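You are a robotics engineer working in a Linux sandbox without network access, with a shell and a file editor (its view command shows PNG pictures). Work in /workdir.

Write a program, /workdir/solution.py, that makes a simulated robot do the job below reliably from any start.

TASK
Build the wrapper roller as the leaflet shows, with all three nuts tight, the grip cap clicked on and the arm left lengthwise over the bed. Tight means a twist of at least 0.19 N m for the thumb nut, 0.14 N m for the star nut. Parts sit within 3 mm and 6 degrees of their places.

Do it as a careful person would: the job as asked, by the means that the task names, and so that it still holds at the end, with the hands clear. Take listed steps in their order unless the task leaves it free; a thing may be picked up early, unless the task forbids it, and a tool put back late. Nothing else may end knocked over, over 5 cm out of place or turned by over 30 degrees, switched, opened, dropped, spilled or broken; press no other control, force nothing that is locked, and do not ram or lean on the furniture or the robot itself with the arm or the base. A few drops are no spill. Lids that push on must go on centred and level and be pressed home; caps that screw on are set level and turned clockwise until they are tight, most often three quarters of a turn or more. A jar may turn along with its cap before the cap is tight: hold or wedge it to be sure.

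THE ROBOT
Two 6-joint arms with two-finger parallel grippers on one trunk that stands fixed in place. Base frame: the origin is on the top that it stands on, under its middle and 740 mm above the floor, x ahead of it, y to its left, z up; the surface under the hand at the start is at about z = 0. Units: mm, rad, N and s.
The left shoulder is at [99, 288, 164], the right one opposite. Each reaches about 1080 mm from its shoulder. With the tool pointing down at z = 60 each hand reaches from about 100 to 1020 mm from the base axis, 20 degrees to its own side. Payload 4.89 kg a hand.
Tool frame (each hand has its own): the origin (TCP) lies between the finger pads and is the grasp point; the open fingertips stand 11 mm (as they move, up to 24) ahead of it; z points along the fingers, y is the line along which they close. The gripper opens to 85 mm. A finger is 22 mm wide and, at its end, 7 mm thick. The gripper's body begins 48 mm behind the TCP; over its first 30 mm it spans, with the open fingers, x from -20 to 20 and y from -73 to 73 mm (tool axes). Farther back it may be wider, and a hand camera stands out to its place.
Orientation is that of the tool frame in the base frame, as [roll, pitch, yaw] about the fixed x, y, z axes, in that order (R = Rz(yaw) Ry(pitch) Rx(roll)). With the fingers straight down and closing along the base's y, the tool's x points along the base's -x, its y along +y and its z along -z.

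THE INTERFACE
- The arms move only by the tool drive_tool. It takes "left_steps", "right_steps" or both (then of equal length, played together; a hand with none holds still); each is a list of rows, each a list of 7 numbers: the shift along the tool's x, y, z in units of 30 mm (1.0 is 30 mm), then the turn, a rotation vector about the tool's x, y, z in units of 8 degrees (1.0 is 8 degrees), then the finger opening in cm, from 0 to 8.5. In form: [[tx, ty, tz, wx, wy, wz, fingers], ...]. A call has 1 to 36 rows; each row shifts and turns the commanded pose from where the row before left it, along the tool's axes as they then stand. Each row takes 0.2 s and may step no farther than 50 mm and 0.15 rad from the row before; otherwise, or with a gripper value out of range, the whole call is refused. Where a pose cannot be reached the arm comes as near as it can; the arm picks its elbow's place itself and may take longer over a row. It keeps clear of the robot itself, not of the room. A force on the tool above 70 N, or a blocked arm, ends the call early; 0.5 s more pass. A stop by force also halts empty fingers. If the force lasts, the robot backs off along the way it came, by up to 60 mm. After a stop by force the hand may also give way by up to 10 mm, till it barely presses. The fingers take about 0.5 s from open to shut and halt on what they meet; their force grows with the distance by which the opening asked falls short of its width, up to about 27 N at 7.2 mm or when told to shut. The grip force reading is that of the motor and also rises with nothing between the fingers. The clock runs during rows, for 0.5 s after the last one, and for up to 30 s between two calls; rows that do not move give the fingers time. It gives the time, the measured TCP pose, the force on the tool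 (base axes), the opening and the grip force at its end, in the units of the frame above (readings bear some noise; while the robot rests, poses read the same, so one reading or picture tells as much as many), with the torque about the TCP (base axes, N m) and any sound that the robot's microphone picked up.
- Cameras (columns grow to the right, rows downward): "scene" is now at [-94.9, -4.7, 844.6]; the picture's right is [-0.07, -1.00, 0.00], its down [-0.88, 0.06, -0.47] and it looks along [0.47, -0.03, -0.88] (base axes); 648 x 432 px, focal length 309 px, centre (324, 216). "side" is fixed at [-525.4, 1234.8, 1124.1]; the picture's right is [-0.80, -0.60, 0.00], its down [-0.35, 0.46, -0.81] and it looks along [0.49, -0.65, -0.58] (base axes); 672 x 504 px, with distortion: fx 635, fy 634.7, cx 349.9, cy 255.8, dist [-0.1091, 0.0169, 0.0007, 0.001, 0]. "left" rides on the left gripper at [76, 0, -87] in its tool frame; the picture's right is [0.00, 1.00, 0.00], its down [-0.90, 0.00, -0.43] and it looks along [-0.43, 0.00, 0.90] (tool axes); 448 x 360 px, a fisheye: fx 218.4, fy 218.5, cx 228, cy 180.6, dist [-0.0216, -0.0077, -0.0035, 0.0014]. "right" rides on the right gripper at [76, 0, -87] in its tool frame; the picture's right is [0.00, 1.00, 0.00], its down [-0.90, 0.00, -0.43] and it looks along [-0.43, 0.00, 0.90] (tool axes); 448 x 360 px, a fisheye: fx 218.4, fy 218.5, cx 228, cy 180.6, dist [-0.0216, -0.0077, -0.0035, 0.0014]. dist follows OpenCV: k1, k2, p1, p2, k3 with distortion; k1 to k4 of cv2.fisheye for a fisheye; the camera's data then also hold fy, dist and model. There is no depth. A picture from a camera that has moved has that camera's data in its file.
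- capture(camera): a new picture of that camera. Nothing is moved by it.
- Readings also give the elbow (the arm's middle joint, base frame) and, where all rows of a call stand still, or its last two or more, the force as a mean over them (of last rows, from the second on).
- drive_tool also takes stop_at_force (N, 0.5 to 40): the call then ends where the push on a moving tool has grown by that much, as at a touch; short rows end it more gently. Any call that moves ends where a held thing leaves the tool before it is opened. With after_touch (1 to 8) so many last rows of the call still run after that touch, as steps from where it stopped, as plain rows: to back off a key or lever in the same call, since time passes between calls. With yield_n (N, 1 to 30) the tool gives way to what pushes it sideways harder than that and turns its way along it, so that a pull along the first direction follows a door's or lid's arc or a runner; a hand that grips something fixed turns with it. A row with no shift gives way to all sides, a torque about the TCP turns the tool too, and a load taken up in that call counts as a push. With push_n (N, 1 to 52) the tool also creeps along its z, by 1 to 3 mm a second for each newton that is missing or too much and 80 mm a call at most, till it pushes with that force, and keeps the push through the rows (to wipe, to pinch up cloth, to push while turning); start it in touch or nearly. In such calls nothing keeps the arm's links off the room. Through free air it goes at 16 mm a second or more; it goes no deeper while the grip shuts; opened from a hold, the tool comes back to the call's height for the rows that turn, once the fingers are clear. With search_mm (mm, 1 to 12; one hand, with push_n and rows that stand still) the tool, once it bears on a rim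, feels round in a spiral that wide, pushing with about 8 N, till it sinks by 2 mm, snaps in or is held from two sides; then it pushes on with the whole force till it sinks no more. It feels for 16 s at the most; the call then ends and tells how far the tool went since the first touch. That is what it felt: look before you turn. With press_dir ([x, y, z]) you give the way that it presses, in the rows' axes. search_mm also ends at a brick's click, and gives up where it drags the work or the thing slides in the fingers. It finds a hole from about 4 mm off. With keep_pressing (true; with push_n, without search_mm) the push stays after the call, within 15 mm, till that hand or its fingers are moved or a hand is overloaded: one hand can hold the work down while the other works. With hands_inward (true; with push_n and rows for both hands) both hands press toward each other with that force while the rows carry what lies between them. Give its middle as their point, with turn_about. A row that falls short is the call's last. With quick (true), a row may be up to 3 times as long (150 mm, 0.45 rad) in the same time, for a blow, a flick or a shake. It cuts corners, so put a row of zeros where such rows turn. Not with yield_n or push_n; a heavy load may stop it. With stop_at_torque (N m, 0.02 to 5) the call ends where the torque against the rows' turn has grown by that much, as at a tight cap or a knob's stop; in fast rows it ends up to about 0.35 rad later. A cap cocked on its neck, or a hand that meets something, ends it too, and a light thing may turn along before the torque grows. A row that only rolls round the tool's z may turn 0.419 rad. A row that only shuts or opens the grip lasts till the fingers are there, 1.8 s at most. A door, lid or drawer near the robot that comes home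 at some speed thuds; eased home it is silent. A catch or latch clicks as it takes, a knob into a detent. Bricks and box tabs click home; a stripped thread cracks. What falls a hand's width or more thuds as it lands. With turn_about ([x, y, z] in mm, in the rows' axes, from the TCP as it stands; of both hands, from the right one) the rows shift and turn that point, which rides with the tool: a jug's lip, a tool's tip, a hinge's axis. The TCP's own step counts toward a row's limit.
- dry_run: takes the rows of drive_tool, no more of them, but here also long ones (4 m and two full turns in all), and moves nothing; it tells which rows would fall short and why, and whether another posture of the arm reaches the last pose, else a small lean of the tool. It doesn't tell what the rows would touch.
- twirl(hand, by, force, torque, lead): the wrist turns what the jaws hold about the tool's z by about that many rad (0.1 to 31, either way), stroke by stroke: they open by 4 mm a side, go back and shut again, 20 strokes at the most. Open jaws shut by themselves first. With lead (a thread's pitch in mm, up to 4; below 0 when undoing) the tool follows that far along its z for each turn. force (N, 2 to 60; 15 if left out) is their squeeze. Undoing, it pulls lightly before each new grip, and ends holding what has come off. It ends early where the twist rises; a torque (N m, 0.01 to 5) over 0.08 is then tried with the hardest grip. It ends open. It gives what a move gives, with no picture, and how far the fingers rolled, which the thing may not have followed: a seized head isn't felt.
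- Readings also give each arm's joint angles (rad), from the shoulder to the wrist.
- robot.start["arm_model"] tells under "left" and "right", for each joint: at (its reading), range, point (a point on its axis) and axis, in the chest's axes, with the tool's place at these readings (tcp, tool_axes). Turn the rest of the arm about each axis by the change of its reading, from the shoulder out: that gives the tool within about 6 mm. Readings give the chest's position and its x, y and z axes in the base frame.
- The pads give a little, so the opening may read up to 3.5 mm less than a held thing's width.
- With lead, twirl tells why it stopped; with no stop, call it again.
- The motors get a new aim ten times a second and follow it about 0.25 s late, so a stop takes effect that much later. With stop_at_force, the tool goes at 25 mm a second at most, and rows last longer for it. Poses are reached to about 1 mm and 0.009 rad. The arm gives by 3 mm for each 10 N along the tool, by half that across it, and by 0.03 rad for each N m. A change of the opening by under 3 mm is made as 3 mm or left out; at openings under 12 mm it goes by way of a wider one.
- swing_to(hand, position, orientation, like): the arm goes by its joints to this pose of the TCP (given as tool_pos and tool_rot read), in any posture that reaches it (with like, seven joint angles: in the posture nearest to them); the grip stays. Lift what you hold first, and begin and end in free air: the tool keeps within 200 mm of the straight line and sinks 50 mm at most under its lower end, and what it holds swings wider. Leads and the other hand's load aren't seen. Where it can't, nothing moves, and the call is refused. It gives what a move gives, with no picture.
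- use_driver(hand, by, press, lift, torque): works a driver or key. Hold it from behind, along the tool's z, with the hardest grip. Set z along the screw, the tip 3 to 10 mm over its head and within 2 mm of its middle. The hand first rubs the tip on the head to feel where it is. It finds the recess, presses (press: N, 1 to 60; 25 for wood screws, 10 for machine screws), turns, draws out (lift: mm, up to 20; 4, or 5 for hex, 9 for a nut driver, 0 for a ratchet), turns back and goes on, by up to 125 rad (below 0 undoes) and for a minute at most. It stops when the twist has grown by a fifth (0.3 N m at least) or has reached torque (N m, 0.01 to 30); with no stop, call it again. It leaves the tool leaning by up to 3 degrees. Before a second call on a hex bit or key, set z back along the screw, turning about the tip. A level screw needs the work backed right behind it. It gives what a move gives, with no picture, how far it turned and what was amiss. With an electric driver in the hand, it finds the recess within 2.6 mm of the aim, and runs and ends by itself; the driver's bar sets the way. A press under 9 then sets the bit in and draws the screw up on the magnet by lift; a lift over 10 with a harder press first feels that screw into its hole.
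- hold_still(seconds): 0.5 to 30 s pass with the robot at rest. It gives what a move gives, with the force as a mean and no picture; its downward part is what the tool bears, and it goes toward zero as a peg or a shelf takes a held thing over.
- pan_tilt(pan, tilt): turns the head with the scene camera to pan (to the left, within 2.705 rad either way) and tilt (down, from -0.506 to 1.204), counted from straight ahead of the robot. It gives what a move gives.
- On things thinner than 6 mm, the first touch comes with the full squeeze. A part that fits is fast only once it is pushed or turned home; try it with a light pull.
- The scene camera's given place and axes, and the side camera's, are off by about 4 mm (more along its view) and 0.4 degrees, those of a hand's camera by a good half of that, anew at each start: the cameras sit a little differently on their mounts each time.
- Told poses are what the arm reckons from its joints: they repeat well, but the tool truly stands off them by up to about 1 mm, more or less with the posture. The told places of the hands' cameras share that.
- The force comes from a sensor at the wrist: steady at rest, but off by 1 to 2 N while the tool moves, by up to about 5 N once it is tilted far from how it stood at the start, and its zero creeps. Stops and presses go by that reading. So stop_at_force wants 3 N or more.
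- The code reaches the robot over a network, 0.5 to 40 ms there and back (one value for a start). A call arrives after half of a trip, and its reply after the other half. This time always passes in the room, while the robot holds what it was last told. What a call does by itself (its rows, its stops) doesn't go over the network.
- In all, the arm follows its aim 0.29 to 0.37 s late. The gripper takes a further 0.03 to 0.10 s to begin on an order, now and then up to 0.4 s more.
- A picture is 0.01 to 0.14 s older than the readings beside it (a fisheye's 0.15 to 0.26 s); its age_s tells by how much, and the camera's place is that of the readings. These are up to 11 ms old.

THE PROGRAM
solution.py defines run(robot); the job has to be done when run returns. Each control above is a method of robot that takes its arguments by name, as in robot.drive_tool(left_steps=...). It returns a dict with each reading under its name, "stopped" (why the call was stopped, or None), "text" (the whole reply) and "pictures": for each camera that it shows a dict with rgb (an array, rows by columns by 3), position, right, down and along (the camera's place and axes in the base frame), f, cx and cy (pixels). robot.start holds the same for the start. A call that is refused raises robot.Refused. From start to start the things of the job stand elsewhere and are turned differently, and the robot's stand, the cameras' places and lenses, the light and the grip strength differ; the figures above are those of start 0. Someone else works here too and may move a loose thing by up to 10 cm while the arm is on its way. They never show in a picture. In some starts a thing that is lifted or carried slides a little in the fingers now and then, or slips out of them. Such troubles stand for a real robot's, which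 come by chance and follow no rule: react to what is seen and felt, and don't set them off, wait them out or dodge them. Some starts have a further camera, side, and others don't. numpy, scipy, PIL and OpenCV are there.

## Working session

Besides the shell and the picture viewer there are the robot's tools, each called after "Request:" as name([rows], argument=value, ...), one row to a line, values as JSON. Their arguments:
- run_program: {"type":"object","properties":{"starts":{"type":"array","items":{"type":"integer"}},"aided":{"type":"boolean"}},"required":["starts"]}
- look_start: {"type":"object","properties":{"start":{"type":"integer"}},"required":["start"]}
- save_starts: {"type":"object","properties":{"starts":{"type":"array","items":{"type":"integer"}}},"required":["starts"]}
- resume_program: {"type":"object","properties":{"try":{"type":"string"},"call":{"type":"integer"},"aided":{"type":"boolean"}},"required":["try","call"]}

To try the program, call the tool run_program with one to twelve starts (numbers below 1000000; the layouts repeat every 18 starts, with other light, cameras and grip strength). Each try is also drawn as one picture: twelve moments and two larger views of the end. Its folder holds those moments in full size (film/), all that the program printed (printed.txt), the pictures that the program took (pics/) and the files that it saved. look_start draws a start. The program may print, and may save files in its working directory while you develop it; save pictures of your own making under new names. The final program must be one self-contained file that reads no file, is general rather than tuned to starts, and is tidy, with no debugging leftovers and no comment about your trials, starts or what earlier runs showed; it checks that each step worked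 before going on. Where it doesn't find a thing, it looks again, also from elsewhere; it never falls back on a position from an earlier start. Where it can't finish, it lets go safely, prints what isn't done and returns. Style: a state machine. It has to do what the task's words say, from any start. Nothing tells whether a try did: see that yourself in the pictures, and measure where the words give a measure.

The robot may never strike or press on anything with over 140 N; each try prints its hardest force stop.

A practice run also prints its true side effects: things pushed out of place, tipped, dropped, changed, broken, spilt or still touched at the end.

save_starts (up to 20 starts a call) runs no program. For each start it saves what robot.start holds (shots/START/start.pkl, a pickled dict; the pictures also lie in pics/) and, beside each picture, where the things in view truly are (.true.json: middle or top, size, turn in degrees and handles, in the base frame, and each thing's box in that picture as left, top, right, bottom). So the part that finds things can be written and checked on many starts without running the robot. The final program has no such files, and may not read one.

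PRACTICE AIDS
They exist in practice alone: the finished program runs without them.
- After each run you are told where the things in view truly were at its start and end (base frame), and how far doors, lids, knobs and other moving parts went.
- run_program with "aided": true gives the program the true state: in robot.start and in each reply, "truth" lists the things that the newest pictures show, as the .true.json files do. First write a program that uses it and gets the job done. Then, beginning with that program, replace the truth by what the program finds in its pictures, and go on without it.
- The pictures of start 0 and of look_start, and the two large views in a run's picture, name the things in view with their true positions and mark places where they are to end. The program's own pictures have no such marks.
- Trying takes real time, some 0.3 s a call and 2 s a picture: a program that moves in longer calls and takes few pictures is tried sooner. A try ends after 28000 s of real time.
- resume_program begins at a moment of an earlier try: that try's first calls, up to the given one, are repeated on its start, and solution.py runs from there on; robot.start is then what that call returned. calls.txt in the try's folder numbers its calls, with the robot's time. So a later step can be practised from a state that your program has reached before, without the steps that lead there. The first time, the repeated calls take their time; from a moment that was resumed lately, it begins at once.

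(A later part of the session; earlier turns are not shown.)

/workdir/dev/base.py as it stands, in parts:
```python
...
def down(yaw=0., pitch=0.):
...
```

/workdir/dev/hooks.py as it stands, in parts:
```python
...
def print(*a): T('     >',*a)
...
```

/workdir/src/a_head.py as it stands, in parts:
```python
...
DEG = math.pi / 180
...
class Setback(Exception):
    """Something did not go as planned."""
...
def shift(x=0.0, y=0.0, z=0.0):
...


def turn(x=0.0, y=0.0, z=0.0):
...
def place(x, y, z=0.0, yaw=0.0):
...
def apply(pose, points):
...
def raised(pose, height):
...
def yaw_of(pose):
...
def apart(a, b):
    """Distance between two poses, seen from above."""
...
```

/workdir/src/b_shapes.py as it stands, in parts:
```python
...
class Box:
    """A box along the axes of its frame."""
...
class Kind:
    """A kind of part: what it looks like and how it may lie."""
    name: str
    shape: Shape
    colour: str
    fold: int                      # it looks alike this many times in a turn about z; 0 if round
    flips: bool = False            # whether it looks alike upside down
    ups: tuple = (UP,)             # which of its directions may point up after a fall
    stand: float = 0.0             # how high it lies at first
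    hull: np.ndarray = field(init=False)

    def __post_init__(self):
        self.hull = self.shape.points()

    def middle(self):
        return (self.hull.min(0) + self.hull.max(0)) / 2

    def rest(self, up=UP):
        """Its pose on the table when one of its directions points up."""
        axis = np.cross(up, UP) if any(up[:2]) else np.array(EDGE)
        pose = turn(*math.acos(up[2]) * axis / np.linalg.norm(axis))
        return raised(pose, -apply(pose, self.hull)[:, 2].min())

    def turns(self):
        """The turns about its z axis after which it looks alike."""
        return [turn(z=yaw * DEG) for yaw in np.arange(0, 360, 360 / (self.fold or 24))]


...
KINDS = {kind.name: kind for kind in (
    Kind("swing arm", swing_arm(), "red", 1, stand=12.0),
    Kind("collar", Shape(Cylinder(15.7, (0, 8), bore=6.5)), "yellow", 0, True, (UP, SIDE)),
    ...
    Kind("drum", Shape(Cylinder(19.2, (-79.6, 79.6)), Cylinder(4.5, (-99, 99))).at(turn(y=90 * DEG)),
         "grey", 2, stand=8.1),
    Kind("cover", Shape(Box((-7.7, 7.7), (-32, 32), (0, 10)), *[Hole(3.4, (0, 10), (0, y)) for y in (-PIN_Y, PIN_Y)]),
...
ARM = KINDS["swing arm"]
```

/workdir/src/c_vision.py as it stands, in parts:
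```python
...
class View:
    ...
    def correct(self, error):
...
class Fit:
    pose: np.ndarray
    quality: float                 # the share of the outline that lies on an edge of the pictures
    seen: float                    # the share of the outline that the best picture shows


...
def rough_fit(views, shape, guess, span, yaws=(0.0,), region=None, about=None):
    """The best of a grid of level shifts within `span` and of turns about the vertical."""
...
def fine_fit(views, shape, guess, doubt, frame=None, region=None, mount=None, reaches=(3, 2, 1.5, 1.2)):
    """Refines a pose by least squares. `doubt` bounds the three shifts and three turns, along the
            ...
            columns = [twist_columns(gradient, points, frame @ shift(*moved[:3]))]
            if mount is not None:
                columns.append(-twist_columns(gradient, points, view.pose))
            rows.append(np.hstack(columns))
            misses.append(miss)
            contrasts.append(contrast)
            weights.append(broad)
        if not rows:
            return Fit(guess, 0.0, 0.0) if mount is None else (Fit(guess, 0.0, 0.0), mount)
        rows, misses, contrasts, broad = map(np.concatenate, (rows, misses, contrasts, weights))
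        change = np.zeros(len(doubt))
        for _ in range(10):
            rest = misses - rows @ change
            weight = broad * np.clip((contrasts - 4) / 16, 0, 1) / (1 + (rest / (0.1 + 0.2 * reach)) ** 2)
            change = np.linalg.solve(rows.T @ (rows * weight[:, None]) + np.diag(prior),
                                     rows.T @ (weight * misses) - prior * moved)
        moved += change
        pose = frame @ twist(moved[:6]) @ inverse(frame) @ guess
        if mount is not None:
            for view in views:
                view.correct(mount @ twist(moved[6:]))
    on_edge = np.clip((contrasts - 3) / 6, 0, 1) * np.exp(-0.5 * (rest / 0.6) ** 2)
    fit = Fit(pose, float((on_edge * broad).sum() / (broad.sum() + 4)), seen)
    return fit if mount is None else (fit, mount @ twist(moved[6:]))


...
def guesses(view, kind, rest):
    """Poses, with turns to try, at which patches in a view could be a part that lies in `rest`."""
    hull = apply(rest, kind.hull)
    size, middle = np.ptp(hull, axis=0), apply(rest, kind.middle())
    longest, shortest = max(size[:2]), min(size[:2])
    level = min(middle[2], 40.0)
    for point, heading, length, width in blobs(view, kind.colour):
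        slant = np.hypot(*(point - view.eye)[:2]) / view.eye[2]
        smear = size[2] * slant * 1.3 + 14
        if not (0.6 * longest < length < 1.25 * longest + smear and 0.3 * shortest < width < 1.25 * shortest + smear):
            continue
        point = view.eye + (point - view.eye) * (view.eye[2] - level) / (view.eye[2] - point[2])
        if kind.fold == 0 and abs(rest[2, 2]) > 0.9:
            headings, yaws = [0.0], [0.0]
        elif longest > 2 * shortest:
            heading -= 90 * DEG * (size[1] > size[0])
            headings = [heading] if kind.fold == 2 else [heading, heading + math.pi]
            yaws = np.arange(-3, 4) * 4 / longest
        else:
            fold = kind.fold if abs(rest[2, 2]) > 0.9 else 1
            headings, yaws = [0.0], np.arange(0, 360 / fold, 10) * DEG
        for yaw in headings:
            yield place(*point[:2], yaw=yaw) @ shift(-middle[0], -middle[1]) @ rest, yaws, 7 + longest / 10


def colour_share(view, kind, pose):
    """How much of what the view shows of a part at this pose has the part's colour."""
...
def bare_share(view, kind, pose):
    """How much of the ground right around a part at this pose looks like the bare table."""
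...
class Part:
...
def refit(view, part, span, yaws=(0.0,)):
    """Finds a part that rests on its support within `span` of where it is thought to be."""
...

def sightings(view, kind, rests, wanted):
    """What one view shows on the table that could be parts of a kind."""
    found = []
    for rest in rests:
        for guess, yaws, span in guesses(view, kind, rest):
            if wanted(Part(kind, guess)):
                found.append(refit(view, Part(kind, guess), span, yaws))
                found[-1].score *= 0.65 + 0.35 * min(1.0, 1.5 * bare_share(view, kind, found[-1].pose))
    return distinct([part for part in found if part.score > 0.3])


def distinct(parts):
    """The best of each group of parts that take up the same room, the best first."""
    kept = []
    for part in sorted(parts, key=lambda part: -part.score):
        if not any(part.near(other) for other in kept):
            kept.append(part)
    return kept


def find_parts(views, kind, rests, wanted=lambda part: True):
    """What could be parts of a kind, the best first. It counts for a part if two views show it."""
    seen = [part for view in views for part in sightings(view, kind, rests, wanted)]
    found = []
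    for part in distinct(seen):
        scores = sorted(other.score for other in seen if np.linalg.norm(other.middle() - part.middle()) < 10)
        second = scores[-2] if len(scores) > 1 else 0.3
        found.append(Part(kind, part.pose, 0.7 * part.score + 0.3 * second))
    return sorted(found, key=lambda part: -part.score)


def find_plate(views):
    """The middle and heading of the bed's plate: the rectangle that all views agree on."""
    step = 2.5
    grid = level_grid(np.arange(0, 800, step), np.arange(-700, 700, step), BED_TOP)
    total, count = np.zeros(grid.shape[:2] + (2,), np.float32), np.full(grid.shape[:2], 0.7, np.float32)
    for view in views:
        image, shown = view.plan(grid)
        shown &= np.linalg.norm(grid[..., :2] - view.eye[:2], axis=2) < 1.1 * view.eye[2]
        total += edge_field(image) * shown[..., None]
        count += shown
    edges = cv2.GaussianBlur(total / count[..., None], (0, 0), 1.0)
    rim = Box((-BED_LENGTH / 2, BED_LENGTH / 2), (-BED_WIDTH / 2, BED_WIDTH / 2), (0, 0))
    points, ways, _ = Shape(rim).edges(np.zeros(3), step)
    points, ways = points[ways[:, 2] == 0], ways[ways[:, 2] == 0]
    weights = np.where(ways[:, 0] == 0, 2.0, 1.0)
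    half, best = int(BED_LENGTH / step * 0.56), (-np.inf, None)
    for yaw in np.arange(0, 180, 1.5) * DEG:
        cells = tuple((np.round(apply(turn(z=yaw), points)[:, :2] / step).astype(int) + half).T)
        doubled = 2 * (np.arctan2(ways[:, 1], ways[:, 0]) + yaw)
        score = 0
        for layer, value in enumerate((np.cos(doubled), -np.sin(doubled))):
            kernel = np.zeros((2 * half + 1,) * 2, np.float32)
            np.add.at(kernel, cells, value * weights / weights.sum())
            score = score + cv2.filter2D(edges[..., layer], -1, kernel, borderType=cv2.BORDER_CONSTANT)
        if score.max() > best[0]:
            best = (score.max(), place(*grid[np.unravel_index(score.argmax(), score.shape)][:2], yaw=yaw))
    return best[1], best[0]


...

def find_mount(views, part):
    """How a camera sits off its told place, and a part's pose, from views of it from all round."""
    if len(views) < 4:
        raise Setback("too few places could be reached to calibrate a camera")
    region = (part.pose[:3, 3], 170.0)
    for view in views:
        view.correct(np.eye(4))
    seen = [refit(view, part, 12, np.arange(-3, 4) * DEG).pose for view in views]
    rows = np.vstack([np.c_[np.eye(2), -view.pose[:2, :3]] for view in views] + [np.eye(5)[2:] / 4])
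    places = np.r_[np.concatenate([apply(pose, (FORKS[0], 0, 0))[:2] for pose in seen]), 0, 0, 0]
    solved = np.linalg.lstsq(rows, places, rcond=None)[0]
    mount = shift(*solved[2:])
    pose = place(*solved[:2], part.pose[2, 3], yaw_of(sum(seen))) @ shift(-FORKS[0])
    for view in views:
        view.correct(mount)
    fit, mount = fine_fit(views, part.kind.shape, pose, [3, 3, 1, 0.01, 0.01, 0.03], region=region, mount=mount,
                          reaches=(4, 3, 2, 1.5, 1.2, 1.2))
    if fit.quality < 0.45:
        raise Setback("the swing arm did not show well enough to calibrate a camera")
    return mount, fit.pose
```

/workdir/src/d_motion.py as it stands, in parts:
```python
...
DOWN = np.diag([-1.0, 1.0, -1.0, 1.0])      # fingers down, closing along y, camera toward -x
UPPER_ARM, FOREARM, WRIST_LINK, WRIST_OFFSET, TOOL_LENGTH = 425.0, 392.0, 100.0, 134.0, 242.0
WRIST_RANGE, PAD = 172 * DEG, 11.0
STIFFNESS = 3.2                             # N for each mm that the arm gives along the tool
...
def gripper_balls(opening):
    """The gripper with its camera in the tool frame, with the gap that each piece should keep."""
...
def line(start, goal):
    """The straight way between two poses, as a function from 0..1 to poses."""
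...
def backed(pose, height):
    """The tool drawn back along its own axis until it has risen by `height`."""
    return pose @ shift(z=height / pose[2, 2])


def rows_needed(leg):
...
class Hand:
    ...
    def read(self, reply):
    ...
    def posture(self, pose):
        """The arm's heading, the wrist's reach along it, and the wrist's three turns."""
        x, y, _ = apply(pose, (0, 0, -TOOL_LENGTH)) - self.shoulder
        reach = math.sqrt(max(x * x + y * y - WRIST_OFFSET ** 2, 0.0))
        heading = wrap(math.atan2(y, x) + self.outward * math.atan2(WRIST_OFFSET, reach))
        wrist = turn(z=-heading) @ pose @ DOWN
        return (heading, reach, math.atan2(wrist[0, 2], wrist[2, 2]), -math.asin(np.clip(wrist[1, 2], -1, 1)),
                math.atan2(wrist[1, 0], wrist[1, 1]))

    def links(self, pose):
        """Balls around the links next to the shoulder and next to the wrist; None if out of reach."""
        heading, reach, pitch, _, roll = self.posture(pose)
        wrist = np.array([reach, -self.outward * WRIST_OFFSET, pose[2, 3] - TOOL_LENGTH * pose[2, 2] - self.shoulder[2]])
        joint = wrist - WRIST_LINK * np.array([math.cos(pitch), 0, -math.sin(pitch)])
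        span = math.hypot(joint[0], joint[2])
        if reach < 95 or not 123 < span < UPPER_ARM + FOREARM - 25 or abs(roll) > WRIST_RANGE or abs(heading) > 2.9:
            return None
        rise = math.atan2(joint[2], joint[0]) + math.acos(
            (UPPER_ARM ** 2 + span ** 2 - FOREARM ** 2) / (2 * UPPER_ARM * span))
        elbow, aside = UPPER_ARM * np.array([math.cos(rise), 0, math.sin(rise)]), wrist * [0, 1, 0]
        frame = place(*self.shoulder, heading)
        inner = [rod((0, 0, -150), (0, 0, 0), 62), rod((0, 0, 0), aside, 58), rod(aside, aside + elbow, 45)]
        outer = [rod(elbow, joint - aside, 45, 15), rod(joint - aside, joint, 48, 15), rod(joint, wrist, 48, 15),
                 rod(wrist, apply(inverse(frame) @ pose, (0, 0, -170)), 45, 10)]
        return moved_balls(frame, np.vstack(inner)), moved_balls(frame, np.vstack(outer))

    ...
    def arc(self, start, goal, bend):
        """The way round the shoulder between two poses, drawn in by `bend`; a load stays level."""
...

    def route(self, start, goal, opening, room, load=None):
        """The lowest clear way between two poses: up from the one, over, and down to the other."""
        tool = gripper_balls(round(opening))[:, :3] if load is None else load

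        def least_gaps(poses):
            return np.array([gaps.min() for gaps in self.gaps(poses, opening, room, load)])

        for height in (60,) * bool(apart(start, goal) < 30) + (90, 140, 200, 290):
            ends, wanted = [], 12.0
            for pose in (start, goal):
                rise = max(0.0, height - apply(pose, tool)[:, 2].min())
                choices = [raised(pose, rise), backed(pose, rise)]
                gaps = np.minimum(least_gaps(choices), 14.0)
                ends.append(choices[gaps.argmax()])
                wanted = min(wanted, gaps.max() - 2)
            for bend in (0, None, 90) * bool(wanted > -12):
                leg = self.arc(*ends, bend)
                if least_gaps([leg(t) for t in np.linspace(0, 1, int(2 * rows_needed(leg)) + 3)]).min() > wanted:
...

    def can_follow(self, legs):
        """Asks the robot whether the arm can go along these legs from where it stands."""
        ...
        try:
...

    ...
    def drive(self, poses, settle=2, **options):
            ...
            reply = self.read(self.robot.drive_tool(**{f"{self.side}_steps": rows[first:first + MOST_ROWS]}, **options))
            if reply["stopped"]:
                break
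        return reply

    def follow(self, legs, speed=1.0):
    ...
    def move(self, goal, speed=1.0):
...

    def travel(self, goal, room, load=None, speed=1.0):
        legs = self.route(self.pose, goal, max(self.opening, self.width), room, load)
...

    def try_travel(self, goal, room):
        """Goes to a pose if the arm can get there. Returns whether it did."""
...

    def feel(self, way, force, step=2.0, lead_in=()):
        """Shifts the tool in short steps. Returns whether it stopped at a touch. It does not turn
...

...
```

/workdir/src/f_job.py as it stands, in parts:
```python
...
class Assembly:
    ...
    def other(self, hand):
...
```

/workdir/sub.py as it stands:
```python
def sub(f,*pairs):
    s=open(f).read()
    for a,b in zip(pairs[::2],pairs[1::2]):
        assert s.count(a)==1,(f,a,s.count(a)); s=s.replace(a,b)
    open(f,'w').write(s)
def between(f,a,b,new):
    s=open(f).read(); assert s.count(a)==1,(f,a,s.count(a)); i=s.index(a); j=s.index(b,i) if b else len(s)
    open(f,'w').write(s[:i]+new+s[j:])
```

View /workdir/v/a.png

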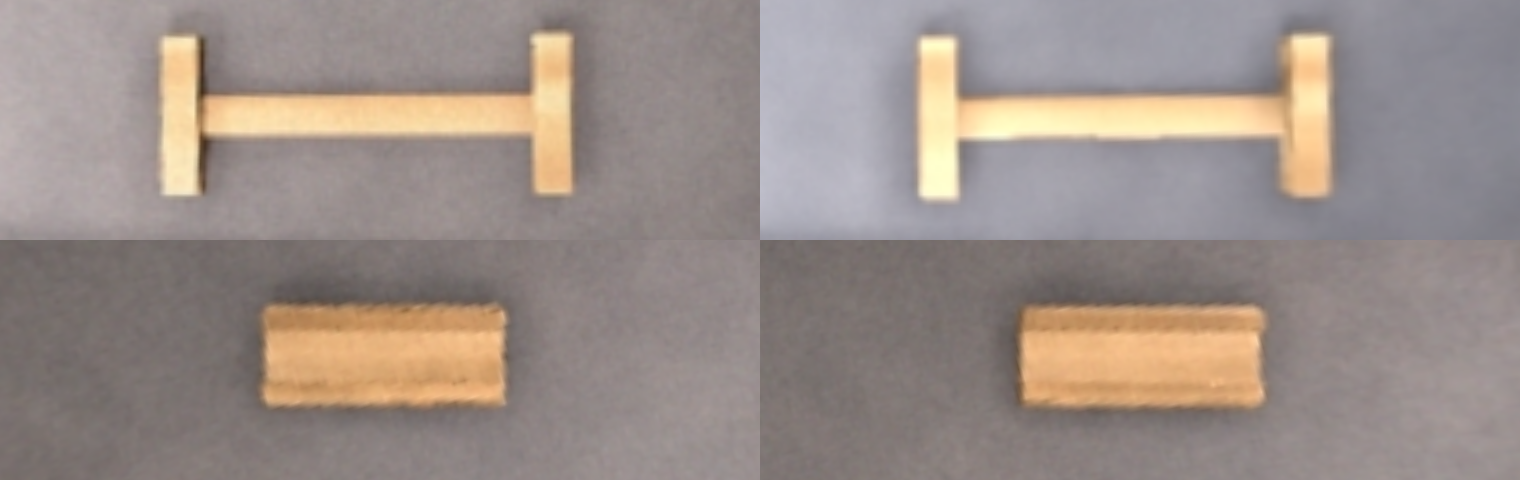

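```bash
cd /workdir && python3 - <<'E'
exec(open('sub.py').read())
f='src/b_shapes.py'
sub(f,'''    stand: float = 0.0             # how high it lies at first
''','''    stand: Box = None              # what it lies on at first
''',
'''    def turns(self):
        """The turns about its z axis after which it looks alike."""
        return [turn(z=yaw * DEG) for yaw in np.arange(0, 360, 360 / (self.fold or 24))]
''','''    def first_rest(self):
        return shift(z=-self.stand.low[2]) if self.stand else self.rest()

    def spun(self, *turns):
        """A turn about its middle."""
        return shift(*self.middle()) @ turn(*turns) @ shift(*-self.middle())

    def likenesses(self):
        """The turns about its z axis after which it looks alike."""
        return [turn(z=yaw * DEG) for yaw in np.arange(0, 360, 360 / (self.fold or 24))]
''',
'"red", 1, stand=12.0)','"red", 1, stand=Box((40, 247), (-41, 41), (-12, 0)))',
'"grey", 2, stand=8.1)','"grey", 2, stand=Box((-61, 61), (-25, 25), (-27.3, -11)))')

f='src/c_vision.py'
sub(f,'''    seen: float                    # the share of the outline that the best picture shows
''','''    seen: float = 0.0              # the share of the outline that the best picture shows
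    length: float = 0.0            # how much outline the pictures show in all
''','return Fit(guess, 0.0, 0.0) if mount is None else (Fit(guess, 0.0, 0.0), mount)','return Fit(guess, 0.0) if mount is None else (Fit(guess, 0.0), mount)',
'(broad.sum() + 4)), seen)','(broad.sum() + 4)), seen, broad.sum())',
'''        if kind.fold == 0 and abs(rest[2, 2]) > 0.9:
            headings, yaws = [0.0], [0.0]
        elif longest > 2 * shortest:
''','''        if kind.fold == 0 and abs(rest[2, 2]) > 0.9:
            headings, yaws = [0.0], [0.0]
        elif longest > 50:
''')
between(f,'def sightings(view','def distinct','''def sightings(view, kind, rests, wanted):
    """What one view shows that could be parts of a kind; there may be several for one thing."""
    found = []
    for rest in rests:
        for guess, yaws, span in guesses(view, kind, rest):
            if wanted(Part(kind, guess)):
                found.append(refit(view, Part(kind, guess), span, yaws))
                found[-1].score *= 0.65 + 0.35 * min(1.0, 1.5 * bare_share(view, kind, found[-1].pose))
    return [part for part in found if part.score > 0.22]


''')
sub(f,'seen = [part for view in views for part in sightings(view, kind, rests, wanted)]','seen = [part for view in views for part in distinct(sightings(view, kind, rests, wanted))]',
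'def find_parts(views, kind, rests, wanted=lambda part: True):','def find_parts(views, kind, rests, wanted):',
'def find_plate(views):','''def pinpoint(views, parts):
    """Refines sightings of one part in all views at once, free to tilt. Returns the one that
    explains the most edges, or None."""
    best = (0.0, None)
    for part in parts:
        kind = part.kind
        pose, _ = rough_fit(views, kind.shape, part.pose, 4, about=part.middle())
        fit = fine_fit(views, kind.shape, pose, [3, 3, 2, 0.1, 0.1, 0.1], shift(*apply(pose, kind.middle())))
        score = fit.quality * (0.4 + 0.6 * max(colour_share(view, kind, fit.pose) for view in views))
        if score > 0.33 and (score - 0.25) * fit.length > best[0]:
            best = ((score - 0.25) * fit.length, Part(kind, fit.pose))
    return best[1]


def find_plate(views):''')
between(f,'def find_mount',None,'''def find_mount(views, arm, fork):
    """How a camera sits off its told place, and the swing arm's pose, from views of a fork from all round."""
    for view in views:
        view.correct(np.eye(4))
    seen = [refit(view, arm, 12, np.arange(-3, 4) * DEG).pose for view in views]
    rows = np.vstack([np.c_[np.eye(2), -view.pose[:2, :3]] for view in views] + [np.eye(5)[2:] / 4])
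    places = np.r_[np.concatenate([apply(pose, (fork, 0, 0))[:2] for pose in seen]), 0, 0, 0]
    solved = np.linalg.lstsq(rows, places, rcond=None)[0]
    mount = shift(*solved[2:])
    pose = place(*solved[:2], arm.pose[2, 3], yaw_of(sum(seen))) @ shift(-fork)
    for view in views:
        view.correct(mount)
    fit, mount = fine_fit(views, ARM.shape, pose, [3, 3, 1, 0.01, 0.01, 0.03], mount=mount,
                          region=(apply(pose, (fork, 0, 0)), 120.0), reaches=(4, 3, 2, 1.5, 1.2, 1.2))
    if fit.quality < 0.45:
        raise Setback("the swing arm did not show well enough to calibrate a camera")
    return mount, fit.pose
''')

f='src/d_motion.py'
sub(f,'WRIST_RANGE, PAD = 172 * DEG, 11.0','WRIST_RANGE, LEAST_SPAN, PAD = 170 * DEG, 170.0, 11.0',
'if reach < 95 or not 123 < span < UPPER_ARM + FOREARM - 25 or abs(roll) > WRIST_RANGE or abs(heading) > 2.9:',
'if reach < 95 or not 125 < span < UPPER_ARM + FOREARM - 25 or abs(roll) > WRIST_RANGE or abs(heading) > 2.9:',
'WRIST_RANGE, LEAST_SPAN, PAD = 170 * DEG, 170.0, 11.0','WRIST_RANGE, PAD = 172 * DEG, 11.0',
'''    """The tool drawn back along its own axis until it has risen by `height`."""
    return pose @ shift(z=height / pose[2, 2])
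''','''    """The tool drawn back along its own axis until it has risen by `height`, unless it leans very far."""
    return pose @ shift(z=height / min(pose[2, 2], -0.7))


def righted(pose):
    """The tool turned about the TCP to point straight down."""
    return place(*pose[:3, 3], math.atan2(pose[1, 1] - pose[1, 0], pose[0, 1] - pose[0, 0]) - 45 * DEG) @ DOWN
''')
between(f,'    def route(self','    def can_follow','''    def routes(self, start, goal, opening, room, load=None):
        """Clear ways between two poses, the lowest first: up from the one, over, and down to the other."""
        tool = gripper_balls(round(opening))[:, :3] if load is None else load

        def least_gap(leg, first=0):
            ts = np.linspace(0, 1, int(2 * rows_needed(leg)) + 3)[first:]
            return min(gaps.min() for gaps in self.gaps([leg(t) for t in ts], opening, room, load))

        def way_up(pose, height):
            rise = max(0.0, height - apply(pose, tool)[:, 2].min())
            choices = [raised(pose, rise), backed(pose, rise)] + [raised(righted(pose), rise)] * (load is None)
            tops = [min(gaps.min(), 14.0) for gaps in self.gaps(choices, opening, room, load)]
            for number in np.argsort(np.negative(tops), kind="stable"):
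                if number < 2 or least_gap(line(pose, choices[number]), 1) > -3:
                    return choices[number], tops[number]

        for height in (40,) * (load is not None) + (60,) * bool(apart(start, goal) < 30) + (90, 140, 200, 290):
            ends, gaps = zip(way_up(start, height), way_up(goal, height))
            wanted = min(gaps) - 2
            for bend in (0, None, 90) * bool(wanted > (11 if height == 40 else -12)):
                leg = self.arc(*ends, bend)
                if least_gap(leg) > wanted:
                    yield [line(start, ends[0]), leg, line(ends[1], goal)]

''')
between(f,'    def travel(self','    def feel(','''    def try_travel(self, goal, room, load=None, tries=2):
        """Goes to a pose if the arm can get there, gently if it carries something. Returns whether it did."""
        routes = self.routes(self.pose, goal, max(self.opening, self.width), room, load)
        for legs in itertools.islice(routes, tries):
            if self.can_follow(legs):
                self.follow(legs, 1.0 if load is None else 0.6)
                return True
        return False

    def travel(self, goal, room, load=None):
        if not self.try_travel(goal, room, load, 15):
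            raise Setback(f"the {self.side} arm has no clear way")

    def draw_back(self, heights, room):
        """Draws the tool back along its axis by the first of these heights for which there is room, if any."""
        poses = [backed(self.pose, height) for height in heights]
        now, *then = [gaps.min() for gaps in self.gaps([self.pose] + poses, self.opening, room)]
        for pose, gap in zip(poses, then):
            if gap > min(now - 3, 0) and self.can_follow([line(self.pose, pose)]):
                return self.move(pose, 0.5)

''')
sub(f,'''        reach = math.sqrt(max(x * x''','''        reach = math.sqrt(max(x * x''',
'''            if reply["stopped"]:
                break
''','''            if "left the tool" in str(reply["stopped"]):
                raise Setback(f"something has slipped out of the {self.side} hand")
            if reply["stopped"]:
                break
''')
E
cat > t3.py <<'E'
from lib import *
for yaw in (0,40,170,-100):
    for tx,ty in ((0,0),(30,0),(0,-50),(20,30)):
        p=turn(z=yaw*DEG)@turn(tx*DEG,ty*DEG)@DOWN
        print(yaw,round(yaw_of(righted(p)@DOWN)/DEG),end=' | ')
E
python3 t3.py
```

```text
0 0 | 0 -4 | 0 12 | 0 2 | 40 40 | 40 36 | 40 52 | 40 42 | 170 170 | 170 166 | 170 -178 | 170 172 | -100 -100 | -100 -104 | -100 -88 | -100 -98 | 
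```

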